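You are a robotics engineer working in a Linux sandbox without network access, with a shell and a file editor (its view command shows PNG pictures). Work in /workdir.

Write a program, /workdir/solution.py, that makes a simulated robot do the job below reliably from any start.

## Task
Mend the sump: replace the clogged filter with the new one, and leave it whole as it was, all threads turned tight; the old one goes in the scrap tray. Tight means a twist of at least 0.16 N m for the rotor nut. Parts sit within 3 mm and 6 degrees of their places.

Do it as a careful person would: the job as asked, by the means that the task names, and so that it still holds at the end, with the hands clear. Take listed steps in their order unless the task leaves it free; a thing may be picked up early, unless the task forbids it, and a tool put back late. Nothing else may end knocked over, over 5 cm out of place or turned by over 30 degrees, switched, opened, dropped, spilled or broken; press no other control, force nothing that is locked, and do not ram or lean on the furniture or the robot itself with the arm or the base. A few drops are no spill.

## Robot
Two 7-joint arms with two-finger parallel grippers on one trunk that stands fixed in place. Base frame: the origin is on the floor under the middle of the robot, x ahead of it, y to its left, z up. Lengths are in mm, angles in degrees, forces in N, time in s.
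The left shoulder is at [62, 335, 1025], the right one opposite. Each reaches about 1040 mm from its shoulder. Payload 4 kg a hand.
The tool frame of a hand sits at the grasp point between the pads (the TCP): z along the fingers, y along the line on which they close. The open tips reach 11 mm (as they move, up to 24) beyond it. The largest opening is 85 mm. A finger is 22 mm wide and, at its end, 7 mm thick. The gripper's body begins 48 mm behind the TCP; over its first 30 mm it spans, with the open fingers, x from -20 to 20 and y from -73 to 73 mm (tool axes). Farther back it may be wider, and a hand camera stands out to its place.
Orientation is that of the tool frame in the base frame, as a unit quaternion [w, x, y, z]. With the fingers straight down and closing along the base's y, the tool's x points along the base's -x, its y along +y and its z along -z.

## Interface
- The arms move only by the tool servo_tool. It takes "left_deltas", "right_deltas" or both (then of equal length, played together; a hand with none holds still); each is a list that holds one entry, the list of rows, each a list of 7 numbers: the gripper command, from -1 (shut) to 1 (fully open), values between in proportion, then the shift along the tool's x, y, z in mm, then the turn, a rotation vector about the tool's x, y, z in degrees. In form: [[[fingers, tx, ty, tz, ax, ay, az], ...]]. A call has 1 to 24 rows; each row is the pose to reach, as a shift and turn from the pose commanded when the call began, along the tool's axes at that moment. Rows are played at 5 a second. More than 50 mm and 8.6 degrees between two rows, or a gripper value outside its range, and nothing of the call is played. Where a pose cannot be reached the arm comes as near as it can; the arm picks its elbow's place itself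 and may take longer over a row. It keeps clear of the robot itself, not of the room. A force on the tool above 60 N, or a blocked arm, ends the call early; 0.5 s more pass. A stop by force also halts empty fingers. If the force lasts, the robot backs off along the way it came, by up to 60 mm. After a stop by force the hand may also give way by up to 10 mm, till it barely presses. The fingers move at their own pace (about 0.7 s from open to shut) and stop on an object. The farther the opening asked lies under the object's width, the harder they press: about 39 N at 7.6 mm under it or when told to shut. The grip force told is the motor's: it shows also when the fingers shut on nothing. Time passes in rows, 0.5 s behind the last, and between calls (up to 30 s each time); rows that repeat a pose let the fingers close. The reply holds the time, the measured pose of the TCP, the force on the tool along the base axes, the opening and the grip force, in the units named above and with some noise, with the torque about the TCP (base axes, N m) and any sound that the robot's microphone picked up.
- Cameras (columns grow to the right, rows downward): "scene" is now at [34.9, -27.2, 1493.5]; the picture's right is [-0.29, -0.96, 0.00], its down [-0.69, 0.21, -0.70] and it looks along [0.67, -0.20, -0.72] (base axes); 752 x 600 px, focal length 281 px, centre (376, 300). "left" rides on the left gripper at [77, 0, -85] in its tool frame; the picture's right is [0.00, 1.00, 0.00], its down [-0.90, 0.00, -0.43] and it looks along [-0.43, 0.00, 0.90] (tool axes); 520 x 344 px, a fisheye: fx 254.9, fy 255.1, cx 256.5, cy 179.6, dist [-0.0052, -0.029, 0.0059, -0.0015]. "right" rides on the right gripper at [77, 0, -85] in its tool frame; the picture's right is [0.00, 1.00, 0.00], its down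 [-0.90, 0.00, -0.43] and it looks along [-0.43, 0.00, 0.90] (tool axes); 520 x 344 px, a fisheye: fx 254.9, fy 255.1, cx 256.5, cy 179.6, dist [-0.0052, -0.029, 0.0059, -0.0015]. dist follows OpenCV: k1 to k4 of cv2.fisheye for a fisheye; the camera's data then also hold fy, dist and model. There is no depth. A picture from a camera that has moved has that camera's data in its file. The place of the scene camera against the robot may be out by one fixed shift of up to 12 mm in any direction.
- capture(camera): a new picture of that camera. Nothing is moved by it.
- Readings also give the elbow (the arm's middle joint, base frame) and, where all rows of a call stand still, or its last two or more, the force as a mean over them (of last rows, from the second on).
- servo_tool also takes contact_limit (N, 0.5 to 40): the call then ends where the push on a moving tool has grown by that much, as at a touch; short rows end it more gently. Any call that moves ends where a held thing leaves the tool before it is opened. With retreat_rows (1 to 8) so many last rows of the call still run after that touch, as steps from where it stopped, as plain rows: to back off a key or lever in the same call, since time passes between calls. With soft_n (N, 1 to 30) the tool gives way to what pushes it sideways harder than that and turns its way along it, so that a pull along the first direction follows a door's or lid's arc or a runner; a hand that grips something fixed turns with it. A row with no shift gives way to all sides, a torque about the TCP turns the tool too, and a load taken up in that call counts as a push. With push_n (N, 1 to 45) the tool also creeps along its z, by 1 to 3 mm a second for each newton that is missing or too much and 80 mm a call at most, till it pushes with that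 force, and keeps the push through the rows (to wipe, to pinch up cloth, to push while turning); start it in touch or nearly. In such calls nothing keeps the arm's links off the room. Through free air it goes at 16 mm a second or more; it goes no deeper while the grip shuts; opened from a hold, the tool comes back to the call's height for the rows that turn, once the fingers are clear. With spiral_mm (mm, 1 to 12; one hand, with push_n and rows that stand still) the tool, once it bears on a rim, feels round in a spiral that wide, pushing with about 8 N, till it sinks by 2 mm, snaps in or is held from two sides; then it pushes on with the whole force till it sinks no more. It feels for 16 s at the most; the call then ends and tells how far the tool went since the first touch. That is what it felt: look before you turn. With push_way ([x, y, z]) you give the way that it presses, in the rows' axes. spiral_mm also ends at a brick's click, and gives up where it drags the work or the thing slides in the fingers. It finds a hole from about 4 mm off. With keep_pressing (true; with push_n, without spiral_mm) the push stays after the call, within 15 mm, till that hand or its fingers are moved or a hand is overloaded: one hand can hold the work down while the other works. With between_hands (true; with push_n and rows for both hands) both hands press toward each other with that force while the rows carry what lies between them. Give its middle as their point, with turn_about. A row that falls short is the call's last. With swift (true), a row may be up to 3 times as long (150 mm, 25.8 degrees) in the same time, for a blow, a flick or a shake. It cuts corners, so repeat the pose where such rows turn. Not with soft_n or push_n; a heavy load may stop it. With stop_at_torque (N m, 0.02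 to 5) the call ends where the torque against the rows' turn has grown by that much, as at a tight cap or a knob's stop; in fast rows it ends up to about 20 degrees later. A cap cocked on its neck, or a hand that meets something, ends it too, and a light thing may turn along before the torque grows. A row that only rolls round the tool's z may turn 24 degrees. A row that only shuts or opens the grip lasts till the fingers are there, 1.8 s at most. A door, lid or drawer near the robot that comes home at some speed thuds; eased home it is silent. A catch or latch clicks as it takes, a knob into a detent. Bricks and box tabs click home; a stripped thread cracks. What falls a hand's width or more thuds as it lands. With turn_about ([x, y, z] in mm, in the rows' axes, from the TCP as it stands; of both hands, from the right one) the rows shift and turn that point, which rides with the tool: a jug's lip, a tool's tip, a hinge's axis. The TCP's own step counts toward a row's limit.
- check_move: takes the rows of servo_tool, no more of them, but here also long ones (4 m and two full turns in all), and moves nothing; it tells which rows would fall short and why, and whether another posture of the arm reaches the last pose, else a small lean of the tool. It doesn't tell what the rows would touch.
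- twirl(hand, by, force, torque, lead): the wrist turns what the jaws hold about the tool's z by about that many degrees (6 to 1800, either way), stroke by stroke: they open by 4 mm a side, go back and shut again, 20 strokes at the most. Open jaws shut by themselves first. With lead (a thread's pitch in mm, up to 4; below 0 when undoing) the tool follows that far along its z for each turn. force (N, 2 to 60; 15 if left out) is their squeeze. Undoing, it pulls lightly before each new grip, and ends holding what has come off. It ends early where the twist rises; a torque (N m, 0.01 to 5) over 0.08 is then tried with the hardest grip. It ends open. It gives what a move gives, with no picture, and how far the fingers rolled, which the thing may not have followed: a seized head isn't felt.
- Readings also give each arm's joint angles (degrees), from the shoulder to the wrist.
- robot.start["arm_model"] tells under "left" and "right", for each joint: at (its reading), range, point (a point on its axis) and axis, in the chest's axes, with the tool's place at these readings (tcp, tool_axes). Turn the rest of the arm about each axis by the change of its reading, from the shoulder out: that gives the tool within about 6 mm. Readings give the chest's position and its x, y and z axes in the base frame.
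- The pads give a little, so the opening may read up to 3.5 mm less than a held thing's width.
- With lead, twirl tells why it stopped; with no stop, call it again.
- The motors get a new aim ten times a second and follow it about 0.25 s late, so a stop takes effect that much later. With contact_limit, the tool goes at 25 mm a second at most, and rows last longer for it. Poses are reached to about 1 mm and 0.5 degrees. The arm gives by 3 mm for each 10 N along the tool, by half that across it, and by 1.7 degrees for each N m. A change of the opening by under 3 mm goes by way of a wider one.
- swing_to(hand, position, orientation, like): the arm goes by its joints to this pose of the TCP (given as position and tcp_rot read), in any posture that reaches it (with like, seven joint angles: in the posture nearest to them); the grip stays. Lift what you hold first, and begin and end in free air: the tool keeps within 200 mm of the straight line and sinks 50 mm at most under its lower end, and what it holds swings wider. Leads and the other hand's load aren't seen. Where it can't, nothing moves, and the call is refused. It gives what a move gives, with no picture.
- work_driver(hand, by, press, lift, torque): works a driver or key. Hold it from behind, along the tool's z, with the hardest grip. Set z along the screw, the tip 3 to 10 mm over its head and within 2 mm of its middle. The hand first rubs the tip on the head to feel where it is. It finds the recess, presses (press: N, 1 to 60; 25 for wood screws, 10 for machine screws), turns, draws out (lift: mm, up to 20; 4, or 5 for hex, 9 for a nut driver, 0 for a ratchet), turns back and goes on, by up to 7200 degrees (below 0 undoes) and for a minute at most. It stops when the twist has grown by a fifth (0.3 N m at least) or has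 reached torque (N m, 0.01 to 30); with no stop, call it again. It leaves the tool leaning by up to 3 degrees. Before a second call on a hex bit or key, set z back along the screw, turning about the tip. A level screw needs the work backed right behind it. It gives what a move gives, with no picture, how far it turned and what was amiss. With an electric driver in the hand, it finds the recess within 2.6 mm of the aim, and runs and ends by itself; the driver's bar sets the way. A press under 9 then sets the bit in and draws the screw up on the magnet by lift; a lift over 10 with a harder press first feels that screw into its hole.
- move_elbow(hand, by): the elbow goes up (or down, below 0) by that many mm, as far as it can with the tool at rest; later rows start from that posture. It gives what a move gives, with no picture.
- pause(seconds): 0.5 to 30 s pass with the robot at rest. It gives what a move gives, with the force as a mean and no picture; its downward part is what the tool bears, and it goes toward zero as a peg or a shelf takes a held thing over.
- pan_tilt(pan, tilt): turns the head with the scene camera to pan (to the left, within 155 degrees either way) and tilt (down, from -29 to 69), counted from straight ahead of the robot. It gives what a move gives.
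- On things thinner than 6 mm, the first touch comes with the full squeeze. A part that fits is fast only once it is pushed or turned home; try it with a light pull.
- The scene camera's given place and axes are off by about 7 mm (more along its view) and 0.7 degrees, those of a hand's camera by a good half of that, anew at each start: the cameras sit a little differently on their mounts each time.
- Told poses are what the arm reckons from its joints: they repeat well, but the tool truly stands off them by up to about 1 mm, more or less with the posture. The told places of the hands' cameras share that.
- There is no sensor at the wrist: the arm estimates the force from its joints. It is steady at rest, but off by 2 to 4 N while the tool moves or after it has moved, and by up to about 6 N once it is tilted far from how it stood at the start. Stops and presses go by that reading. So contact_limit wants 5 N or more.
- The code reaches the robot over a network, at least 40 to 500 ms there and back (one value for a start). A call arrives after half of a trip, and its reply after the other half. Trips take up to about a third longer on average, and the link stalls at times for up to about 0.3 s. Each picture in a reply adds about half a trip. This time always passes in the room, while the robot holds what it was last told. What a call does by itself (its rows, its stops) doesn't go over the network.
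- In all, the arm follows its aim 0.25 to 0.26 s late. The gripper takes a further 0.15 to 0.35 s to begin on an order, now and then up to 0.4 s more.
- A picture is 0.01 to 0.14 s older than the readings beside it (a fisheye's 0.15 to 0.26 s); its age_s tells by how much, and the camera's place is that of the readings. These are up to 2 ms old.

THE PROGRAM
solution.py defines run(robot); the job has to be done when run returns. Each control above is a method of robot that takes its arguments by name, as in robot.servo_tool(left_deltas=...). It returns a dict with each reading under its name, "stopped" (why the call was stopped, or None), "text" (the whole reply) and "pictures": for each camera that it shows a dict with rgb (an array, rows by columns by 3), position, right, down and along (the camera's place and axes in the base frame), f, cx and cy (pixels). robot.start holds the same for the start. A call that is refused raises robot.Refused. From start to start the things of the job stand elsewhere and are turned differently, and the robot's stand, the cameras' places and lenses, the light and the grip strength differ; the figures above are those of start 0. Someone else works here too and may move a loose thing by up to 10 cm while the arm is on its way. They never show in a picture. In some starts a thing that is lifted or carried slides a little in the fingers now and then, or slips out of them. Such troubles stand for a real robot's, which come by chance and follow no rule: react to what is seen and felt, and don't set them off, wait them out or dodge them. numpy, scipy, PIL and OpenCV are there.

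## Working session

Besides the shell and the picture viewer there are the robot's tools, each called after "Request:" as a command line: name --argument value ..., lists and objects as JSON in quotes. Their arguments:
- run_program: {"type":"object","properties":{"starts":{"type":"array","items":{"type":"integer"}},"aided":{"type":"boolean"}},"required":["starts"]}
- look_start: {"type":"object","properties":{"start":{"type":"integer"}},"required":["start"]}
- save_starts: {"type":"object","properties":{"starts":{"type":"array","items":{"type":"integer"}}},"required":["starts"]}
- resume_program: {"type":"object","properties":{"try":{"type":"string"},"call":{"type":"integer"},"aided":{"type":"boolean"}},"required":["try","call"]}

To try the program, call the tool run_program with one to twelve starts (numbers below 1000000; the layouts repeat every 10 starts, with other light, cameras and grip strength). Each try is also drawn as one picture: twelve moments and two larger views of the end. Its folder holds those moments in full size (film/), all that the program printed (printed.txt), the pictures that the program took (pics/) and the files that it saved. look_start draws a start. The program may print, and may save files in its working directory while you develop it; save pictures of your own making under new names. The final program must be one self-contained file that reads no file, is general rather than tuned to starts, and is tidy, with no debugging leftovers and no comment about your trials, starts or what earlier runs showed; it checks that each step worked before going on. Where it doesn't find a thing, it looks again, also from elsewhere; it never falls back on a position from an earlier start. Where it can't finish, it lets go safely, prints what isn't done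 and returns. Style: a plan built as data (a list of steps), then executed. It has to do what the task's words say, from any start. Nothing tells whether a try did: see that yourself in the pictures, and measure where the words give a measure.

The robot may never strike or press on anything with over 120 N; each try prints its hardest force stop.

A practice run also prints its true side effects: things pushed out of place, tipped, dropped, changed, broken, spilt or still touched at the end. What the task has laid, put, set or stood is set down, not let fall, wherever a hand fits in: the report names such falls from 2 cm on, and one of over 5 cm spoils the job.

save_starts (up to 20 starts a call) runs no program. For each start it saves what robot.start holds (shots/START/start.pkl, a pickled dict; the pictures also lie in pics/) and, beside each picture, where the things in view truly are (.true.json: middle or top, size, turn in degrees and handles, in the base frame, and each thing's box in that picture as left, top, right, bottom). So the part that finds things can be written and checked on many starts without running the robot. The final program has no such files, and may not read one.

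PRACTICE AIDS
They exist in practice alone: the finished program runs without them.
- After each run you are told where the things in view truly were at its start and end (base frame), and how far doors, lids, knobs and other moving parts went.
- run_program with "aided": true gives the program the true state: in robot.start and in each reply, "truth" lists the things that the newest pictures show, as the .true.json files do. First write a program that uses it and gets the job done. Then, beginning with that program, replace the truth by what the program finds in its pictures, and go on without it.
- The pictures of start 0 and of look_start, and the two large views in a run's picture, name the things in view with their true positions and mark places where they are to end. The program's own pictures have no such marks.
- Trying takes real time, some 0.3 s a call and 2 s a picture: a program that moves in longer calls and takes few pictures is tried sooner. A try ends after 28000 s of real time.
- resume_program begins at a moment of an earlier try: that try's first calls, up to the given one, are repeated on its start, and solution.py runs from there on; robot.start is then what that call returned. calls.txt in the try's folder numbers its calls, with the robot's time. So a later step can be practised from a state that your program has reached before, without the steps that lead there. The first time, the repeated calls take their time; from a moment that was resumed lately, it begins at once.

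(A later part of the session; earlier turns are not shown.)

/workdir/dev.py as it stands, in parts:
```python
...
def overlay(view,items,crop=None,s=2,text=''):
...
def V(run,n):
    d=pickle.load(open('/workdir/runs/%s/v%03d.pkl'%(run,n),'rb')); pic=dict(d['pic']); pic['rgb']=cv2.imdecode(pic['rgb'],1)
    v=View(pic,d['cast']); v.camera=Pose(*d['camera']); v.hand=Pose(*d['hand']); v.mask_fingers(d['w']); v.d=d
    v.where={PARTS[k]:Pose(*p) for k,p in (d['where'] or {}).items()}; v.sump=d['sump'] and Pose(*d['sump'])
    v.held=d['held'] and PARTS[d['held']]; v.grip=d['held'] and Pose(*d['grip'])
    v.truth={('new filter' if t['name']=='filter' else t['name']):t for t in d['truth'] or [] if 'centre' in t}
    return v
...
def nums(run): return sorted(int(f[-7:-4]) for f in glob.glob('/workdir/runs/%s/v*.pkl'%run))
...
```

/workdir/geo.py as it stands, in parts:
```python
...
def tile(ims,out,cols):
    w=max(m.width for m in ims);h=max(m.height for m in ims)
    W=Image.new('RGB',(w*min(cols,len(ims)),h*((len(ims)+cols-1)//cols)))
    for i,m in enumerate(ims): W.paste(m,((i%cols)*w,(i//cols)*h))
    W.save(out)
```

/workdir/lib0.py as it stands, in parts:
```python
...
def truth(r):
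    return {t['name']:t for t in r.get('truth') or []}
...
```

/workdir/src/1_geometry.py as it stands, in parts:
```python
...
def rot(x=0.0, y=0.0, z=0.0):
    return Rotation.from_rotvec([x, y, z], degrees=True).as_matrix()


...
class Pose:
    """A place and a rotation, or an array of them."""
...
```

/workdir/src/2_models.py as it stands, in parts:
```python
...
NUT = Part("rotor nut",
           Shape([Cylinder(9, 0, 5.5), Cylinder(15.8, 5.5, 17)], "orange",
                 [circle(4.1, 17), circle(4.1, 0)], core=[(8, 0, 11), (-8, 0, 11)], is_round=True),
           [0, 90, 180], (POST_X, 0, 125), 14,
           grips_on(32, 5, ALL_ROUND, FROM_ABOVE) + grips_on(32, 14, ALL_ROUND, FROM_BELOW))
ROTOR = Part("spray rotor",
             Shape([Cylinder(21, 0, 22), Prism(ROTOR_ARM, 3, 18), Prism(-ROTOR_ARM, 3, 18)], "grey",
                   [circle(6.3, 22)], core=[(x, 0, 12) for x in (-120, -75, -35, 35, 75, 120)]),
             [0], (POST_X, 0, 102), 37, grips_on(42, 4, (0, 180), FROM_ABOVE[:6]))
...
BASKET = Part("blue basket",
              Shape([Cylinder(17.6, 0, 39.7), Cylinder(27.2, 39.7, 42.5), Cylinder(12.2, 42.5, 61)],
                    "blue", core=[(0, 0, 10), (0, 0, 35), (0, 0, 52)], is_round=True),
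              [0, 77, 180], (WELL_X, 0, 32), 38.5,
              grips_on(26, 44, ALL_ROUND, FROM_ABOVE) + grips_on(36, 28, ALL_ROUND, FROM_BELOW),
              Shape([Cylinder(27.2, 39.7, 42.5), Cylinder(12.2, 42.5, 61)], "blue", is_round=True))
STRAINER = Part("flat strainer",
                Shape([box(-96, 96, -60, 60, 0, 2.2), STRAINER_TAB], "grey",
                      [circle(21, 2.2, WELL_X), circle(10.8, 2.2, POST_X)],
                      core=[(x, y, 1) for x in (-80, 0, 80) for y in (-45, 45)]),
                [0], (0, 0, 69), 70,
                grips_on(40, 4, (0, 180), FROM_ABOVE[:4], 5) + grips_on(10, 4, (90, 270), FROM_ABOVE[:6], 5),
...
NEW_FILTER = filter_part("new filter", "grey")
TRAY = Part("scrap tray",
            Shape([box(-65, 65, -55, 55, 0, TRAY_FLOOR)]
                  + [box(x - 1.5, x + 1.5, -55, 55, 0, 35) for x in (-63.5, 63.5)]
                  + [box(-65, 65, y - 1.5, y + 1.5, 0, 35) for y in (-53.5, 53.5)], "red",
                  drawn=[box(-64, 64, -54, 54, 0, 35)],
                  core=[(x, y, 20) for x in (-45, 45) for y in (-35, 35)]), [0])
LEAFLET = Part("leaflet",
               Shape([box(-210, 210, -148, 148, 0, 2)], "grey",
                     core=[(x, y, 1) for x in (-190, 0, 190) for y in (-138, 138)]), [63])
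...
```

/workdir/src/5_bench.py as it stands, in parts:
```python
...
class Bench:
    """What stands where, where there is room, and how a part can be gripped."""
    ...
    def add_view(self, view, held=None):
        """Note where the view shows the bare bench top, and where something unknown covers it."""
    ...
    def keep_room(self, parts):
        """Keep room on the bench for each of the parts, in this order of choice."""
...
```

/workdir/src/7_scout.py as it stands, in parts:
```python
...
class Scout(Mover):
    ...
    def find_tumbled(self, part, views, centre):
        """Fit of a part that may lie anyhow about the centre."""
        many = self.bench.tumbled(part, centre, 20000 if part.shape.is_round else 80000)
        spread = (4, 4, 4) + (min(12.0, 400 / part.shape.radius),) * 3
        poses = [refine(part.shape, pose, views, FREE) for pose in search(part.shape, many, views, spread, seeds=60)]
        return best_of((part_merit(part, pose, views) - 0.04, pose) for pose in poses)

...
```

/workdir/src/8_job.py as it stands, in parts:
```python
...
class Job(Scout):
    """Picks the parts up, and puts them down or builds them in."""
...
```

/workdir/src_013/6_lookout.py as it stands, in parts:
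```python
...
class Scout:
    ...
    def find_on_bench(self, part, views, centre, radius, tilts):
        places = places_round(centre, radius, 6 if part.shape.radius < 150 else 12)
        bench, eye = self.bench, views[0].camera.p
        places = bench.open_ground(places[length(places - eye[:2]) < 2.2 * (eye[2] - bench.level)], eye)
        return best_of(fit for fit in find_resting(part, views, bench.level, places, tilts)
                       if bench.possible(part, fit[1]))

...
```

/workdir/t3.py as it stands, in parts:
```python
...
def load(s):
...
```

```bash
cd /workdir; tail -25 runs/015_start4/log.txt | cut -c1-220; cat runs/015_start4/printed.txt | tail; for s in 0 1 5 8 13; do echo == $s; ./hl 015_start$s 170 | grep -B7 -m1 "cannot be gripped"; done
```

```text
  1    7.9    . swing_to  {'hand': 'left', 'position': '', 'orientation': '', 'like': ''} [421.1, -343.3, 1131.2] F [-0.5, -0.2, 1.0] w 85.1 q [118, -35, 76, 86, 35, 102, 143]  
  2   15.8    . swing_to  {'hand': 'right', 'position': '', 'orientation': '', 'like': ''} [445.1, -451.5, 1135.1] F [0.6, -0.2, 1.7] w 85.1 q [-10, -4, 7, 98, 1, 64, -1]  
  5   19.5    . servo_tool 13  [667.5, -205.1, 1062.9] F [-0.6, -1.3, 1.5] w 85.1 q [10, 48, -5, 30, 4, 102, -2]  
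  7   23.1    . servo_tool 14  [666.4, -205.9, 943.9] F [0.2, -1.6, 1.9] w 85.1 q [16, 48, 11, 53, -9, 80, -85]  
  9   25.2    . servo_tool 6  [634.9, -213.0, 935.5] F [1.3, -1.6, 1.5] w 85.1 q [19, 27, 11, 101, -12, 25, -80]  
 11   28.8    . servo_tool 14  [635.1, -213.0, 935.4] F [1.0, -2.3, 2.8] w 85.1 q [2, 28, -13, 100, 14, 25, -12]  
 13   32.4    . servo_tool 14  [635.4, -212.1, 934.7] F [0.4, -2.3, 1.3] w 85.1 q [-12, 32, -35, 99, 40, 30, 57]  
 15   34.4    . servo_tool 6  [666.3, -206.3, 943.2] F [-1.2, -1.0, 0.5] w 85.1 q [-3, 52, -39, 52, 30, 84, 74]  
 17   38.0    . servo_tool 14  [666.3, -206.2, 934.0] F [0.2, -0.8, 1.7] w 85.1 q [3, 50, -21, 53, 16, 80, -9]  
 18   38.0 SUMP [ 667.8 -204.7  738.5] y-89.9 t0.0 [-4.   0.3 -3. ] TRUE [668.0, -205.0, 819.0] y-90.0 t0 z809.0
== 0
316  947.7 DROP spray rotor row 14 of 24 at [ 755.3 -189.8  832. ] y-89.7 t0.1
317  953.2 TROUBLE it slipped out of the fingers
320  959.1 SEE spray rotor 0.82 [ 831.6 -139.7  738.6] y-74.6 t0.0 TRUE [832.0, -141.0, 751.0] y-75.0 t180 z740.0 1.3s
322  963.7 SEE spray rotor 1.03 [ 832.1 -140.   738.7] y-74.6 t0.0 TRUE [832.0, -141.0, 751.0] y-75.0 t180 z740.0 0.0s
324  967.5 SEE spray rotor 0.96 [ 831.8 -140.3  738.6] y-74.7 t0.0 TRUE [832.0, -141.0, 751.0] y-75.0 t180 z740.0 0.0s
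327  974.1 SEE spray rotor 0.96 [ 832.3 -139.8  738.6] y-74.6 t0.0 TRUE [832.0, -141.0, 751.0] y-75.0 t180 z740.0 0.0s
327  974.1 SEE spray rotor 0.98 [ 832.1 -140.   738.7] y-74.6 t0.0 TRUE [832.0, -141.0, 751.0] y-75.0 t180 z740.0 0.0s
327  974.1 TROUBLE it cannot be gripped where it lies
== 1
239  761.7 SEE blue basket 0.97 [ 669.3 -635.2  740. ] y-27.0 t0.3 TRUE [669.0, -636.0, 770.0] y-140.0 t0 z740.0 0.0s
247  779.5 INHAND blue basket 0.88 d [-0.4  0.   0.1] rot [-0. -0. -0.] [ 768.4 -453.7  753.8] y-11.4 t0.1 TRUE [768.0, -454.0, 785.0] y-124.0 t0 z754.0
251  795.1 INHAND blue basket 0.88 d [-0.2  0.   0.7] rot [-0.   0.2 -0. ] [ 668.2 -109.8  817.7] y15.0 t0.2 TRUE [668.0, -110.0, 849.0] y-98.0 t0 z818.0
251  795.1 INSERT blue basket [ 668.6 -110.   772.2] y14.9 t0.0 hand [ 668.6 -110.   840.5]
258  807.8 SEE blue basket 1.15 [ 669.6 -109.2  772.1] y15.0 t0.0 TRUE [669.0, -109.0, 802.0] y-101.0 t0 z772.0 0.1s
258  807.8 PUT in the sump True
260  811.0 SEE spray rotor 1.14 [ 752.8 -303.6  739.8] y-169.7 t0.0 TRUE [752.0, -304.0, 751.0] y-170.0 t0 z740.0 0.0s
260  811.0 TROUBLE it cannot be gripped where it lies
== 5
127  516.0 SEE clogged filter 1.19 [ 667.8 -210.5  745.8] y11.5 t0.0 TRUE [668.0, -210.0, 777.0] y-90.0 t0 z746.0 0.0s
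136  535.1 DROP clogged filter row 3 of 11 at [ 720.9 -405.6  807.3] y-24.6 t4.3
137  537.1 TROUBLE it slipped out of the fingers
140  542.0 SEE clogged filter 0.35 [ 677.3 -400.1  802.2] y-120.9 t180.0 TRUE [657.0, -388.0, 767.0] y-86.0 t92 z730.0 0.7s
142  546.4 SEE clogged filter 0.81 [ 687.2 -387.9  765.7] y-86.6 t90.0 TRUE [657.0, -388.0, 767.0] y-86.0 t92 z730.0 0.6s
145  553.4 SEE clogged filter 0.07 [ 720.5 -410.4  776.6] y-25.5 t3.5 TRUE [657.0, -388.0, 767.0] y-86.0 t92 z730.0 0.5s
145  553.4 SEE clogged filter 0.92 [ 687.2 -388.2  765.7] y-86.8 t90.0 TRUE [657.0, -388.0, 767.0] y-86.0 t92 z730.0 0.0s
145  553.4 TROUBLE it cannot be gripped where it lies
== 8
162  590.6 TROUBLE it slipped out of the fingers
165  595.2 SEE new filter 0.60 [ 670.  -158.1  748.4] y44.9 t0.5 TRUE [875.0, 12.0, 766.0] y59.0 t90 z729.0 0.9s
167  600.1 SEE new filter 0.83 [846.7  29.9 764.8] y59.9 t90.0 TRUE [875.0, 12.0, 766.0] y59.0 t90 z729.0 0.8s
169  606.0 SEE new filter 0.92 [847.9  29.4 764.8] y59.5 t90.0 TRUE [875.0, 12.0, 766.0] y59.0 t90 z729.0 0.0s
171  609.8 SEE new filter 0.86 [847.9  29.2 764.9] y58.8 t90.0 TRUE [875.0, 12.0, 766.0] y59.0 t90 z729.0 0.0s
174  616.8 SEE new filter 0.90 [848.5  29.6 764.9] y59.5 t90.0 TRUE [875.0, 12.0, 766.0] y59.0 t90 z729.0 0.0s
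174  616.8 SEE new filter 0.87 [847.8  28.9 765. ] y59.7 t90.0 TRUE [875.0, 12.0, 766.0] y59.0 t90 z729.0 0.0s
174  616.8 TROUBLE it cannot be gripped where it lies
== 13
148  544.6 SEE new filter 0.86 [ 800.3 -113.3  765.3] y-1.4 t90.0 TRUE [799.0, -144.0, 766.0] y178.0 t90 z730.0 0.7s
151  551.8 SEE new filter 0.86 [ 800.6 -113.1  765.3] y-1.4 t90.0 TRUE [799.0, -144.0, 766.0] y178.0 t90 z730.0 0.6s
151  551.8 SEE new filter 0.99 [ 800.2 -113.2  765.4] y-1.2 t90.0 TRUE [799.0, -144.0, 766.0] y178.0 t90 z730.0 0.0s
153  557.1 SEE new filter 0.93 [ 800.2 -113.2  765.4] y-1.4 t90.0 TRUE [799.0, -144.0, 766.0] y178.0 t90 z730.0 0.0s
155  560.8 SEE new filter 1.01 [ 800.1 -113.1  765.3] y-1.3 t90.0 TRUE [799.0, -144.0, 766.0] y178.0 t90 z730.0 0.0s
158  567.4 SEE new filter 1.00 [ 800.2 -113.1  765.4] y-1.7 t90.0 TRUE [799.0, -144.0, 766.0] y178.0 t90 z730.0 0.0s
158  567.4 SEE new filter 0.98 [ 800.1 -113.1  765.3] y-1.5 t90.0 TRUE [799.0, -144.0, 766.0] y178.0 t90 z730.0 0.0s
158  567.4 TROUBLE it cannot be gripped where it lies
```

```bash
cd /workdir && for s in 0 1 2 3 5 6 7 8 9 10 13; do echo == $s; ./hl 015_start$s 165 | awk '/DROP/{print; p=1; next} p&&/SEE/{l=$0; c++} p&&/PLAN|cannot|not to be/{print "   ",c,"looks:",l; p=0; c=0}'; done
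```

```text
== 0
 81  412.0 DROP blue basket row 18 of 24 at [667.6 -58.5 777.6] y26.8 t0.0
    5 looks:  92  437.2 SEE flat strainer 0.88 [ 667.6 -204.   807.6] y-89.9 t0.0 TRUE [668.0, -205.0, 819.0] y-90.0 t0 z809.0 0.1s
120  491.6 DROP clogged filter row 6 of 24 at [ 708.7 -187.8  826.1] y9.2 t0.0
    8 looks: 136  531.3 SEE clogged filter 0.98 [ 686.6 -206.3  815.5] y-66.4 t90.8 TRUE [657.0, -216.0, 816.0] y-74.0 t90 z780.0 0.1s
316  947.7 DROP spray rotor row 14 of 24 at [ 755.3 -189.8  832. ] y-89.7 t0.1
    5 looks: 327  974.1 SEE spray rotor 0.98 [ 832.1 -140.   738.7] y-74.6 t0.0 TRUE [832.0, -141.0, 751.0] y-75.0 t180 z740.0 0.0s
== 1
 38  323.5 DROP rotor nut row 12 of 19 at [ 764.  -365.2  753.3] y26.6 t0.1
    5 looks:  49  350.3 SEE spray rotor 0.91 [ 668.7 -200.   842.1] y-90.2 t0.0 TRUE [668.0, -200.0, 853.0] y-90.0 t0 z842.0 0.1s
 58  367.4 DROP spray rotor row 17 of 24 at [ 748.8 -293.8  831.3] y-170.4 t0.0
    5 looks:  69  394.3 SEE blue basket 1.15 [ 668.6 -109.8  772.1] y-90.1 t0.0 TRUE [668.0, -110.0, 802.0] y-90.0 t0 z772.0 0.1s
120  501.8 DROP clogged filter row 0 of 24 at [ 674.4 -117.9  804.6] y18.4 t0.0
    8 looks: 136  541.1 SEE clogged filter 0.58 [ 668.4 -110.   746.2] y-55.7 t0.0 TRUE [661.0, -102.0, 810.0] y-113.0 t50 z762.0 1.1s
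== 2
 79  409.6 DROP blue basket row 7 of 11 at [ 667.1 -109.4  808. ] y20.1 t0.0
    4 looks:  88  426.6 SEE blue basket 1.16 [ 666.7 -108.9  770.7] y20.1 t0.0 TRUE [667.0, -109.0, 802.0] y-91.0 t0 z772.0 0.1s
159  568.4 DROP new filter row 7 of 24 at [703.2  -9.  780.2] y42.0 t0.1
    8 looks: 175  607.6 SEE new filter 0.96 [694.1  31.9 765.2] y12.0 t90.0 TRUE [688.0, 62.0, 766.0] y12.0 t90 z734.0 0.0s
== 3
 41  328.2 DROP rotor nut row 11 of 14 at [ 744.7 -376.9  752.2] y55.4 t0.3
    5 looks:  52  354.3 SEE spray rotor 0.91 [ 668.7 -149.8  841. ] y-90.2 t0.0 TRUE [668.0, -150.0, 853.0] y-90.0 t0 z842.0 0.1s
100  441.2 DROP flat strainer row 6 of 17 at [ 668.  -104.2  842.2] y-89.9 t0.0
    4 looks: 109  461.2 SEE flat strainer 0.87 [ 668.7 -104.8  807.9] y-89.8 t0.0 TRUE [668.0, -106.0, 819.0] y-90.0 t0 z809.0 0.2s
182  607.4 DROP flat strainer row 1 of 24 at [ 699.4 -285.1  830.8] y-158.9 t0.2
    5 looks: 193  633.0 SEE flat strainer 1.11 [ 699.  -285.6  739.1] y-157.9 t0.0 TRUE [699.0, -286.0, 750.0] y-158.0 t0 z740.0 0.0s
243  727.8 DROP spray rotor row 16 of 24 at [ 747.3 -217.4  832.4] y-116.3 t0.1
    8 looks: 259  771.6 SEE spray rotor 0.99 [ 810.  -240.7  739.3] y-123.6 t0.0 TRUE [809.0, -241.0, 751.0] y-124.0 t180 z740.0 0.0s
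== 5
 58  368.8 DROP spray rotor row 3 of 10 at [ 668.1 -300.6  861.8] y-90.0 t0.0
    4 looks:  67  388.3 SEE spray rotor 0.91 [ 667.7 -301.4  841.7] y-90.1 t0.0 TRUE [668.0, -300.0, 853.0] y-90.0 t0 z842.0 0.3s
114  488.5 DROP flat strainer row 3 of 19 at [ 698.7 -441.3  833.5] y-159.2 t0.0
    5 looks: 125  512.7 SEE clogged filter 1.14 [ 668.2 -210.7  745.8] y-89.8 t0.0 TRUE [668.0, -210.0, 777.0] y-90.0 t0 z746.0 0.0s
136  535.1 DROP clogged filter row 3 of 11 at [ 720.9 -405.6  807.3] y-24.6 t4.3
    4 looks: 145  553.4 SEE clogged filter 0.92 [ 687.2 -388.2  765.7] y-86.8 t90.0 TRUE [657.0, -388.0, 767.0] y-86.0 t92 z730.0 0.0s
== 6
 42  334.4 DROP rotor nut row 3 of 14 at [ 750.8 -478.5  752.8] y43.7 t0.2
    5 looks:  53  360.3 SEE spray rotor 0.89 [ 668.3 -250.1  841.6] y-89.2 t0.0 TRUE [668.0, -250.0, 853.0] y-90.0 t0 z842.0 0.1s
 84  423.2 DROP blue basket row 9 of 24 at [693.7 -93.7 826.8] y22.8 t0.0
    9 looks: 102  462.9 SEE flat strainer 0.89 [ 668.9 -204.3  811.8] y-88.8 t2.4 TRUE [668.0, -205.0, 819.0] y-90.0 t0 z809.0 0.0s
177  617.9 DROP flat strainer row 5 of 9 at [ 668.2 -204.9  897.5] y-89.2 t0.0
    4 looks: 186  639.0 SEE flat strainer 0.65 [ 668.2 -204.2  817.6] y-88.2 t1.4 TRUE [665.0, -205.0, 824.0] y-85.0 t0 z814.0 2.6s
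224  726.0 DROP blue basket row 0 of 6 at [ 696.2 -151.1  827.9] y21.4 t4.9
    4 looks: 233  742.9 SEE blue basket 0.37 [ 666.7 -160.4  771.6] y15.9 t0.0 TRUE [660.0, -160.0, 827.0] y-50.0 t41 z779.0 0.2s
288  853.2 DROP rotor nut row 2 of 23 at [ 727.9 -328.2  825.7] y-3.5 t0.0
    8 looks: 304  893.8 SEE rotor nut 0.98 [ 724.  -323.8  739.6] y0.7 t0.0 TRUE [724.0, -324.0, 748.0] y-66.0 t0 z740.0 0.0s
== 7
 56  359.8 DROP spray rotor row 5 of 10 at [ 718.5 -199.3  872.1] y-89.9 t0.0
    4 looks:  65  381.9 SEE spray rotor 0.85 [ 718.8 -199.9  842.1] y-90.0 t0.0 TRUE [718.0, -200.0, 853.0] y-90.0 t0 z842.0 0.3s
112  478.2 DROP flat strainer row 12 of 24 at [ 755.3 -263.1  898. ] y-138.6 t0.0
    5 looks: 123  511.9 SEE clogged filter 1.14 [ 719.  -109.7  746.2] y-89.8 t0.0 TRUE [718.0, -110.0, 777.0] y-90.0 t0 z746.0 0.0s
132  527.6 DROP clogged filter row 22 of 24 at [ 731.1 -198.5  893.6] y-3.2 t0.1
    8 looks: 148  566.9 SEE clogged filter 1.08 [ 739.2 -106.6  789.9] y105.9 t2.0 TRUE [737.0, -107.0, 821.0] y-131.0 t0 z790.0 0.1s
225  720.0 DROP blue basket row 9 of 21 at [ 635.9 -140.1  827.2] y17.1 t0.0
    8 looks: 241  753.7 SEE blue basket 0.00 None TRUE [-378.0, -413.0, 24.0] y-52.0 t78 z-15.0 0.2s
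== 8
 58  367.7 DROP spray rotor row 3 of 10 at [ 667.8 -249.1  860.8] y-89.7 t0.0
    4 looks:  67  387.2 SEE spray rotor 0.89 [ 667.7 -249.3  840.7] y-89.4 t0.0 TRUE [668.0, -250.0, 853.0] y-90.0 t0 z842.0 0.2s
161  584.9 DROP new filter row 16 of 24 at [705.2 -96.2 826.2] y40.6 t0.0
    6 looks: 174  616.8 SEE new filter 0.87 [847.8  28.9 765. ] y59.7 t90.0 TRUE [875.0, 12.0, 766.0] y59.0 t90 z729.0 0.0s
== 9
 58  363.2 DROP spray rotor row 6 of 24 at [ 691.3 -306.3  886.5] y-112.0 t0.1
    8 looks:  74  406.8 SEE spray rotor 0.72 [ 745.5 -425.3  739.7] y-121.8 t0.0 TRUE [744.0, -424.0, 755.0] y-123.0 t172 z733.0 4.0s
172  603.9 DROP new filter row 1 of 2 at [ 668.6 -159.9  795.2] y45.7 t0.0
    4 looks: 182  625.9 SEE new filter 0.97 [ 668.2 -159.8  745.1] y45.4 t0.0 TRUE [667.0, -160.0, 777.0] y-180.0 t0 z746.0 0.1s
254  766.5 DROP spray rotor row 6 of 19 at [ 713.  -300.1  867.9] y-87.4 t0.1
    4 looks: 263  789.3 SEE spray rotor 0.30 [ 490.7 -533.4  739.2] y-89.2 t0.0 TRUE [713.0, -298.0, 825.0] y96.0 t180 z814.0 6.8s
== 10
 62  366.5 DROP spray rotor row 1 of 4 at [ 667.2 -250.3  894.9] y-90.2 t0.0
    4 looks:  71  384.9 SEE spray rotor 0.88 [ 667.4 -250.   841.7] y-90.2 t0.0 TRUE [668.0, -250.0, 853.0] y-90.0 t0 z842.0 0.3s
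121  486.2 DROP flat strainer row 19 of 24 at [ 723.  -328.7  831.7] y-146.2 t0.1
    5 looks: 132  514.6 SEE clogged filter 1.14 [ 667.5 -160.   745.8] y-90.0 t0.0 TRUE [668.0, -160.0, 777.0] y-90.0 t0 z746.0 0.0s
139  525.2 DROP clogged filter row 7 of 12 at [ 668.  -160.1  783.6] y15.8 t0.0
    4 looks: 148  543.8 SEE clogged filter 1.19 [ 668.7 -160.1  745.6] y15.8 t0.0 TRUE [669.0, -160.0, 777.0] y-90.0 t0 z746.0 0.1s
250  739.8 DROP blue basket row 5 of 23 at [690.6 -54.1 778.7] y21.8 t0.1
    4 looks: 259  758.5 SEE blue basket 1.18 [692.1 -53.4 739.7] y21.3 t0.0 TRUE [693.0, -53.0, 770.0] y-78.0 t0 z740.0 0.0s
== 13
 42  328.2 DROP rotor nut row 8 of 16 at [ 724.6 -462.7  752.4] y9.0 t0.1
    5 looks:  53  354.2 SEE spray rotor 0.91 [ 668.5 -150.3  841.2] y-89.9 t0.0 TRUE [668.0, -150.0, 853.0] y-90.0 t0 z842.0 0.2s
 83  413.6 DROP blue basket row 5 of 10 at [ 743.7 -254.7  778.4] y5.2 t0.1
    5 looks:  94  435.6 SEE flat strainer 0.87 [ 668.3 -104.7  808.2] y-89.9 t0.0 TRUE [668.0, -105.0, 819.0] y-90.0 t0 z809.0 0.0s
142  532.7 DROP new filter row 9 of 12 at [803.8 -56.3 799.2] y20.4 t0.0
    8 looks: 158  567.4 SEE new filter 0.98 [ 800.1 -113.1  765.3] y-1.5 t90.0 TRUE [799.0, -144.0, 766.0] y178.0 t90 z730.0 0.0s
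```

```bash
cd /workdir && tail -3 runs/015_start4/calls.txt; dmesg 2>/dev/null | tail -3; cat /sys/fs/cgroup/memory.events /sys/fs/cgroup/memory.peak /sys/fs/cgroup/memory.max 2>/dev/null; cat > t12.py <<'E'
from dev import *
import resource
m=lambda s:print(s,resource.getrusage(0).ru_maxrss//1024,'MB')
m('import')
run='015_start4'; vs=[V(run,n) for n in nums(run)[1:]]; m('views')
class R: start=pickle.load(open('/workdir/shots/4/start.pkl','rb'))
J=Job(R); J.arm=J.arms[1]; sump=Pose([667.8,-204.7,738.5],rot(z=-89.9)); b=J.bench=Bench(sump,J.arm)
for v in vs: b.add_view(v)
m('bench')
for part in (LEAFLET,NEW_FILTER,TRAY):
    for v in vs: J.find_on_bench(part,[v],sump.p,700,part.rests[:1])
    m(part.name)
b.keep_room([STRAINER,ROTOR,BASKET,NUT]); m('keep')
J.find_tumbled(ROTOR,vs[:3],sump.p); m('tumbled')
J.find_on_bench(NEW_FILTER,vs[:3],sump.p,400,NEW_FILTER.rests); m('400')
E
python3 t12.py; ./hl 015_start6 170 | sed -n '/^288/,$p' | head -24; grep -B3 -A2 -m1 "passed its limit" runs/015_start6/log.txt | cut -c1-200
```

```text
16 34.5 s capture
17 38.0 s servo_tool
18 38.1 s capture
import 90 MB
views 145 MB
bench 161 MB
leaflet 459 MB
new filter 459 MB
scrap tray 459 MB
keep 459 MB
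tumbled 459 MB
400 459 MB
288  853.2 DROP rotor nut row 2 of 23 at [ 727.9 -328.2  825.7] y-3.5 t0.0
289  858.5 TROUBLE it slipped out of the fingers
292  862.5 SEE rotor nut 0.78 [ 724.9 -322.8  739.6] y0.7 t0.0 TRUE [724.0, -324.0, 748.0] y-66.0 t0 z740.0 0.8s
294  867.2 SEE rotor nut 0.30 [ 729.9 -334.4  756.6] y105.0 t180.0 TRUE [724.0, -324.0, 748.0] y-66.0 t0 z740.0 0.5s
297  874.7 SEE rotor nut 1.05 [ 725.2 -323.1  739.6] y0.7 t0.0 TRUE [724.0, -324.0, 748.0] y-66.0 t0 z740.0 0.5s
297  874.7 SEE rotor nut 0.73 [ 725.1 -323.2  739.7] y0.7 t0.0 TRUE [724.0, -324.0, 748.0] y-66.0 t0 z740.0 2.2s
299  882.5 SEE rotor nut 1.19 [ 724.1 -323.7  739.7] y0.7 t0.0 TRUE [724.0, -324.0, 748.0] y-66.0 t0 z740.0 0.0s
301  886.4 SEE rotor nut 0.64 [ 730.3 -334.5  755.4] y27.9 t90.0 TRUE [724.0, -324.0, 748.0] y-66.0 t0 z740.0 0.5s
304  893.8 SEE rotor nut 1.19 [ 724.  -324.1  739.7] y0.7 t0.0 TRUE [724.0, -324.0, 748.0] y-66.0 t0 z740.0 0.0s
304  893.8 SEE rotor nut 0.98 [ 724.  -323.8  739.6] y0.7 t0.0 TRUE [724.0, -324.0, 748.0] y-66.0 t0 z740.0 0.0s
304  893.8 PLAN rotor nut on the bench lean 50 open 41 wind 111 -> [ 668.2 -384.9  739.6] y-90.0 t0.0 wind 9 2.3s
307  907.1 SEE rotor nut 1.15 [ 723.3 -324.   739.6] y0.4 t0.0 TRUE [724.0, -324.0, 748.0] y-66.0 t0 z740.0 0.0s
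315  929.8 TROUBLE the arm was stopped: stopped in row 12 (right hand): the force on the tool passed its limit at 70 N (the readings are from after the stop); the command
317  937.1 TROUBLE the arm was stopped: stopped in row 14 (right hand): the force on the tool passed its limit at 68 N (the readings are from after the stop); the command
319  944.3 TROUBLE the arm was stopped: stopped in row 14 (right hand): the force on the tool passed its limit at 66 N (the readings are from after the stop); the command
321  951.6 TROUBLE the arm was stopped: stopped in row 14 (right hand): the force on the tool passed its limit at 68 N (the readings are from after the stop); the command
323  958.8 TROUBLE the arm was stopped: stopped in row 14 (right hand): the force on the tool passed its limit at 68 N (the readings are from after the stop); the command
325  966.0 TROUBLE the arm was stopped: stopped in row 14 (right hand): the force on the tool passed its limit at 68 N (the readings are from after the stop); the command
325  966.0 TROUBLE the rotor nut could not be put in the sump
327  973.1 TROUBLE the arm was stopped: stopped in row 14 (right hand): the force on the tool passed its limit at 66 N (the readings are from after the stop); the command
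333  984.9 END
312  915.4    . servo_tool 4 {'contact_limit': 25} [723.4, -336.2, 781.3] F [0.8, -2.9, -1.1] w 29.5 q [-31, 88, -62, 31, 15, 85, 102]  
313  920.8    . servo_tool 22 {'contact_limit': 25} [724.1, -336.1, 882.9] F [0.9, -2.5, -1.1] w 29.5 q [-31, 80, -63, 30, 12, 91, 96]  
314  926.3    . servo_tool 24  [655.8, -385.1, 903.0] F [-0.3, -1.7, 0.4] w 29.5 q [-23, 34, -19, 121, -6, -22, 18]  
315  929.8    . servo_tool 13  [667.4, -387.7, 850.3] F [-0.3, -3.9, 5.1] w 30.0 q [-24, 43, -20, 121, 0, -33, 16] STOP: stopped in row 12 (right hand): the force on the tool passed its limit at 70 N 
315  929.8      + {'stops so far': '1, the hardest at 70 N'}
315  929.8 TROUBLE the arm was stopped: stopped in row 12 (right hand): the force on the tool passed its limit at 70 N (the readings are from after the stop); the commanded pose is now the measured on
```

```bash
cd /workdir && ./hl 015_start1 165 | sed -n '/^120/,/^175/p' | head -42; echo; ./hl 015_start6 165 | sed -n '/^177/,/^288/p' | grep -v INHAND | head -60
```

```text
120  501.8 DROP clogged filter row 0 of 24 at [ 674.4 -117.9  804.6] y18.4 t0.0
121  507.3 TROUBLE it slipped out of the fingers
124  511.4 SEE clogged filter 0.23 [ 767.9 -378.1  802.7] y116.7 t180.0 TRUE [661.0, -102.0, 810.0] y-113.0 t50 z762.0 0.4s
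126  515.6 SEE clogged filter 0.17 [ 770.1 -353.6  740.2] y-8.3 t0.0 TRUE [661.0, -102.0, 810.0] y-113.0 t50 z762.0 0.4s
129  522.6 SEE clogged filter 0.18 [ 695.  -434.   802.7] y116.7 t180.0 TRUE [661.0, -102.0, 810.0] y-113.0 t50 z762.0 0.4s
129  522.6 SEE clogged filter 0.24 [ 768.7 -378.4  802.7] y116.7 t180.0 TRUE [661.0, -102.0, 810.0] y-113.0 t50 z762.0 1.9s
131  529.8 SEE clogged filter 0.58 [ 670.3 -107.9  776.5] y-57.4 t22.5 TRUE [661.0, -102.0, 810.0] y-113.0 t50 z762.0 0.4s
133  534.0 SEE clogged filter 0.63 [ 668.3 -109.5  754.2] y-55.7 t0.3 TRUE [661.0, -102.0, 810.0] y-113.0 t50 z762.0 0.5s
136  541.1 SEE clogged filter 0.63 [ 671.  -106.3  776.1] y-57.2 t21.8 TRUE [661.0, -102.0, 810.0] y-113.0 t50 z762.0 0.1s
136  541.1 SEE clogged filter 0.58 [ 668.4 -110.   746.2] y-55.7 t0.0 TRUE [661.0, -102.0, 810.0] y-113.0 t50 z762.0 1.1s
136  541.1 PLAN clogged filter in the scrap tray lean 8 open 68 wind 89 -> [ 681.2 -487.   744.2] y-7.1 t0.0 wind 8 0.1s
139  552.4 SEE clogged filter 1.07 [ 676.1 -119.7  790.5] y130.9 t50.8 TRUE [661.0, -102.0, 810.0] y-113.0 t50 z762.0 0.0s
150  575.9 INHAND clogged filter 0.78 d [ 2.7 -0.  -0.7] rot [-0.   2.1 -0. ] [ 829.9 -352.8  763. ] y44.9 t20.9 TRUE [823.0, -346.0, 791.0] y174.0 t22 z748.0
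153  583.5 INHAND clogged filter 0.74 d [ 0.5 -0.  -0.2] rot [0.  0.3 0. ] [ 682.7 -486.6  759.1] y-7.2 t0.2 TRUE [680.0, -487.0, 788.0] y119.0 t1 z756.0
153  583.5 SEE scrap tray 0.93 [ 681.  -487.1  740.2] y-66.7 t0.0 TRUE [681.0, -486.0, 757.0] y-67.0 t0 z740.0 0.0s
158  591.4 SEE clogged filter 1.02 [ 683.3 -487.3  745.8] y-7.1 t1.6 TRUE [681.0, -487.0, 775.0] y119.0 t0 z744.0 0.0s
158  591.4 PUT in the scrap tray True
160  596.2 SEE new filter 1.21 [ 833.7 -105.7  740.5] y3.0 t0.0 TRUE [833.0, -106.0, 771.0] y54.0 t0 z740.0 0.0s
160  596.2 PLAN new filter in the sump lean 24 open 68 wind 0 -> [ 668.6 -110.   746.2] y59.9 t0.0 wind 49 0.1s
162  598.2 SEE new filter 1.21 [ 833.7 -105.3  740.6] y16.1 t0.0 TRUE [833.0, -106.0, 771.0] y54.0 t0 z740.0 0.0s
170  614.5 TROUBLE it slipped out of the fingers
173  619.9 SEE new filter 0.70 [489.9 -81.6 766.1] y0.5 t90.0 TRUE [674.0, -118.0, 810.0] y78.0 t61 z765.0 0.9s
175  624.5 SEE new filter 0.61 [704.6  10.1 766.2] y-0.5 t90.0 TRUE [674.0, -118.0, 810.0] y78.0 t61 z765.0 0.8s

177  617.9 DROP flat strainer row 5 of 9 at [ 668.2 -204.9  897.5] y-89.2 t0.0
178  620.4 TROUBLE it slipped out of the fingers
181  626.7 SEE flat strainer 0.77 [ 668.4 -204.2  818.5] y-87.8 t1.5 TRUE [665.0, -205.0, 824.0] y-85.0 t0 z814.0 0.8s
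183  631.3 SEE flat strainer 0.68 [ 668.4 -203.3  817.2] y-89.2 t2.0 TRUE [665.0, -205.0, 824.0] y-85.0 t0 z814.0 0.8s
186  639.0 SEE flat strainer 0.68 [ 668.  -205.6  818.5] y-88.6 t2.1 TRUE [665.0, -205.0, 824.0] y-85.0 t0 z814.0 0.9s
186  639.0 SEE flat strainer 0.65 [ 668.2 -204.2  817.6] y-88.2 t1.4 TRUE [665.0, -205.0, 824.0] y-85.0 t0 z814.0 2.6s
186  639.0 PLAN flat strainer in the sump lean 0 open 56 wind 84 -> [ 668.2 -204.9  808.6] y-89.2 t0.0 wind 80 0.0s
189  652.5 SEE flat strainer 0.88 [ 664.7 -203.9  814.9] y-84.2 t0.8 TRUE [665.0, -205.0, 824.0] y-85.0 t0 z814.0 0.1s
200  670.0 INSERT flat strainer [ 668.2 -204.9  808.6] y-89.2 t0.0 hand [ 668.4 -210.1  835.5]
208  685.9 SEE flat strainer 0.80 [ 668.6 -205.   808.8] y-89.0 t0.0 TRUE [669.0, -205.0, 819.0] y-90.0 t0 z809.0 1.4s
208  685.9 PUT in the sump True
210  690.8 SEE blue basket 0.89 [636.5   7.9 756.8] y45.4 t77.0 TRUE [614.0, 26.0, 764.0] y57.0 t78 z723.0 0.0s
210  690.8 PLAN blue basket in the sump lean 24 open 42 wind 83 -> [ 667.6 -159.9  771.6] y15.8 t0.0 wind 0 0.1s
213  698.9 SEE blue basket 1.21 [637.6   7.6 756.9] y142.0 t77.0 TRUE [614.0, 26.0, 764.0] y57.0 t78 z723.0 0.0s
224  726.0 DROP blue basket row 0 of 6 at [ 696.2 -151.1  827.9] y21.4 t4.9
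225  727.6 TROUBLE it slipped out of the fingers
228  732.0 SEE blue basket 0.46 [ 664.5 -161.6  777.5] y15.9 t2.0 TRUE [660.0, -160.0, 827.0] y-50.0 t41 z779.0 0.1s
230  736.0 SEE blue basket 0.37 [ 667.4 -160.1  771.6] y15.9 t0.0 TRUE [660.0, -160.0, 827.0] y-50.0 t41 z779.0 0.1s
233  742.9 SEE blue basket 0.49 [ 665.7 -160.2  771.6] y15.9 t0.0 TRUE [660.0, -160.0, 827.0] y-50.0 t41 z779.0 0.2s
233  742.9 SEE blue basket 0.37 [ 666.7 -160.4  771.6] y15.9 t0.0 TRUE [660.0, -160.0, 827.0] y-50.0 t41 z779.0 0.2s
233  742.9 PLAN blue basket in the sump lean 0 open 42 wind 6 -> [ 667.6 -159.9  771.6] y165.8 t0.0 wind 0 0.1s
236  751.3 SEE blue basket 1.02 [ 679.3 -159.6  802.1] y179.8 t39.4 TRUE [660.0, -160.0, 827.0] y-50.0 t41 z779.0 0.1s
246  767.4 INSERT blue basket [ 667.6 -159.9  771.6] y165.8 t0.0 hand [ 667.3 -159.8  840.4]
253  780.6 SEE blue basket 1.13 [ 668.2 -159.5  771.6] y166.0 t0.0 TRUE [668.0, -160.0, 802.0] y-58.0 t0 z772.0 0.1s
253  780.6 PUT in the sump True
256  787.4 SEE spray rotor 1.07 [ 713.9 -550.9  739.7] y-180.0 t0.4 TRUE [714.0, -550.0, 751.0] y179.0 t0 z740.0 0.1s
256  787.4 PLAN spray rotor in the sump lean 0 open 58 wind 19 -> [ 668.9 -249.9  841.6] y-89.2 t0.0 wind 83 0.0s
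258  790.3 SEE spray rotor 1.07 [ 714.4 -550.3  739.9] y-179.9 t0.4 TRUE [714.0, -550.0, 751.0] y179.0 t0 z740.0 0.0s
269  815.7 INSERT spray rotor [ 668.9 -249.9  841.6] y-89.2 t0.0 hand [ 668.9 -250.   868. ]
276  829.1 SEE spray rotor 0.92 [ 668.6 -250.1  841.7] y-89.2 t0.0 TRUE [669.0, -250.0, 853.0] y-90.0 t0 z842.0 0.2s
276  829.1 PUT in the sump True
279  835.0 SEE rotor nut 1.18 [ 751.3 -477.4  739.6] y31.5 t0.0 TRUE [751.0, -477.0, 748.0] y-66.0 t0 z740.0 0.0s
279  835.0 PLAN rotor nut in the sump lean 0 open 48 wind 0 -> [ 668.9 -249.9  864.6] y0.8 t0.0 wind -7 0.0s
281  837.1 SEE rotor nut 1.17 [ 751.2 -477.1  739.6] y-12.3 t0.0 TRUE [751.0, -477.0, 748.0] y-66.0 t0 z740.0 0.0s
288  853.2 DROP rotor nut row 2 of 23 at [ 727.9 -328.2  825.7] y-3.5 t0.0
```

```bash
cd /workdir && ./hl 015_start9 165 | sed -n '/^ 58/,/^ 90/p' | head -16;  ./hl 015_start9 165 | sed -n '/^254/,/^299/p' | head -24; cat > t13.py <<'E'
from dev import *
def near(run,n): return min(nums(run),key=lambda k:abs(k-n))
ims=[]
for run,n in [('015_start0',322),('015_start0',324),('015_start3',261),('015_start9',76),('015_start9',261),('015_start9',263),('015_start3',220),('015_start1',260),('015_start0',306)]:
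    n=near(run,n); v=V(run,n); t=v.truth.get('spray rotor')
    ims.append(overlay(v,[],(60,0,460,290),1.6,'%s %d %s'%(run,n,t and t['tilt'])))
tile(ims,'v/a.png',3)
E
python3 t13.py
```

```text
 58  363.2 DROP spray rotor row 6 of 24 at [ 691.3 -306.3  886.5] y-112.0 t0.1
 59  365.9 TROUBLE it slipped out of the fingers
 62  371.8 SEE spray rotor 0.72 [ 746.7 -425.3  739.3] y-122.1 t0.0 TRUE [744.0, -424.0, 755.0] y-123.0 t172 z733.0 1.7s
 64  377.4 SEE spray rotor 0.76 [ 747.6 -425.5  739.3] y-121.2 t0.0 TRUE [744.0, -424.0, 755.0] y-123.0 t172 z733.0 1.8s
 67  385.8 SEE spray rotor 0.72 [ 747.8 -425.   739.2] y-121.8 t0.0 TRUE [744.0, -424.0, 755.0] y-123.0 t172 z733.0 2.0s
 67  385.8 SEE spray rotor 0.83 [ 747.5 -425.1  739.4] y-121.5 t0.0 TRUE [744.0, -424.0, 755.0] y-123.0 t172 z733.0 0.0s
 69  394.5 SEE spray rotor 0.74 [ 743.2 -424.5  739.2] y-123.3 t0.0 TRUE [744.0, -424.0, 755.0] y-123.0 t172 z733.0 0.8s
 71  399.2 SEE spray rotor 0.75 [ 745.5 -426.   739.4] y-121.7 t0.0 TRUE [744.0, -424.0, 755.0] y-123.0 t172 z733.0 1.0s
 74  406.8 SEE spray rotor 0.75 [ 745.5 -423.1  739.3] y-123.0 t0.0 TRUE [744.0, -424.0, 755.0] y-123.0 t172 z733.0 1.2s
 74  406.8 SEE spray rotor 0.72 [ 745.5 -425.3  739.7] y-121.8 t0.0 TRUE [744.0, -424.0, 755.0] y-123.0 t172 z733.0 4.0s
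 74  406.8 PLAN spray rotor on the bench lean 16 open 58 wind 71 -> [ 624.1 -669.9  739.2] y-75.0 t0.0 wind -50 0.1s
 77  420.8 SEE spray rotor 1.03 [ 743.4 -424.1  744.5] y57.6 t6.9 TRUE [744.0, -424.0, 755.0] y-123.0 t172 z733.0 0.0s
 88  446.7 INHAND spray rotor 0.78 d [-0.   0.1 -0.3] rot [0.  0.5 0.4] [ 624.  -670.2  760.3] y-75.4 t0.4 TRUE [623.0, -669.0, 770.0] y104.0 t179 z756.0
 93  455.1 SEE spray rotor 1.02 [ 625.9 -670.7  740.8] y-75.3 t0.6 TRUE [625.0, -670.0, 751.0] y104.0 t180 z740.0 0.0s
 93  455.1 PUT on the bench True
 97  463.7 SEE blue basket 1.13 [ 669.  -159.4  771.2] y-89.3 t0.0 TRUE [668.0, -160.0, 802.0] y-90.0 t0 z772.0 0.0s
254  766.5 DROP spray rotor row 6 of 19 at [ 713.  -300.1  867.9] y-87.4 t0.1
255  769.2 TROUBLE it slipped out of the fingers
258  775.5 SEE spray rotor 0.23 [ 669.2 -250.3  849.9] y-119.0 t1.9 TRUE [713.0, -298.0, 825.0] y96.0 t180 z814.0 1.6s
260  780.8 SEE spray rotor 0.34 [ 669.8 -250.1  848.4] y-66.6 t0.7 TRUE [713.0, -298.0, 825.0] y96.0 t180 z814.0 1.9s
263  789.3 SEE spray rotor 0.32 [ 669.8 -249.8  841.2] y-63.4 t0.0 TRUE [713.0, -298.0, 825.0] y96.0 t180 z814.0 2.4s
263  789.3 SEE spray rotor 0.30 [ 490.7 -533.4  739.2] y-89.2 t0.0 TRUE [713.0, -298.0, 825.0] y96.0 t180 z814.0 6.8s
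263  789.3 PLAN spray rotor in the sump lean 0 open 58 wind 94 -> [ 669.7 -249.9  841.2] y-89.3 t0.0 wind 83 0.0s
266  810.4 SEE spray rotor 1.01 [ 713.7 -297.5  814.1] y-83.0 t0.7 TRUE [713.0, -298.0, 825.0] y96.0 t180 z814.0 0.0s
273  823.1 INHAND spray rotor 0.73 d [-0.2  0.1 -0.4] rot [0.  0.  0.2] [ 669.2 -249.9  886.6] y-89.4 t0.2 TRUE [669.0, -251.0, 897.0] y90.0 t179 z885.0
273  823.1 INSERT spray rotor [ 669.7 -249.9  841.2] y-89.3 t0.0 hand [ 669.6 -250.   867.4]
278  830.1 INHAND spray rotor 0.74 d [-0.2  0.1 -0.6] rot [0.  0.  0.2] [ 669.2 -248.8  864.7] y-89.7 t0.3 TRUE [669.0, -250.0, 875.0] y90.0 t179 z863.0
284  845.4 SEE spray rotor 0.88 [ 668.7 -250.1  841.3] y-90.0 t0.0 TRUE [668.0, -250.0, 853.0] y90.0 t180 z842.0 0.2s
284  845.4 PUT in the sump True
286  850.1 SEE rotor nut 1.17 [ 658.7 -519.3  739.3] y-15.2 t0.0 TRUE [658.0, -519.0, 748.0] y-116.0 t0 z740.0 0.0s
286  850.1 PLAN rotor nut in the sump lean 0 open 48 wind -30 -> [ 669.7 -249.9  864.2] y30.7 t0.0 wind -7 0.1s
288  852.9 SEE rotor nut 1.17 [ 658.3 -519.5  739.3] y-17.1 t0.0 TRUE [658.0, -519.0, 748.0] y-116.0 t0 z740.0 0.0s
297  868.6 INHAND rotor nut 0.97 d [-0.7  0.1 -0.3] rot [ 0. -0.  0.] [ 751.4 -446.5  753.1] y-0.8 t0.2 TRUE [750.0, -446.0, 762.0] y-98.0 t0 z753.0
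299  873.8 INHAND rotor nut 0.93 d [-0.3  0.1 -0.8] rot [ 0. -0. -0.] [ 757.1 -349.8  752.8] y14.0 t0.2 TRUE [755.0, -349.0, 761.0] y-83.0 t0 z753.0
```

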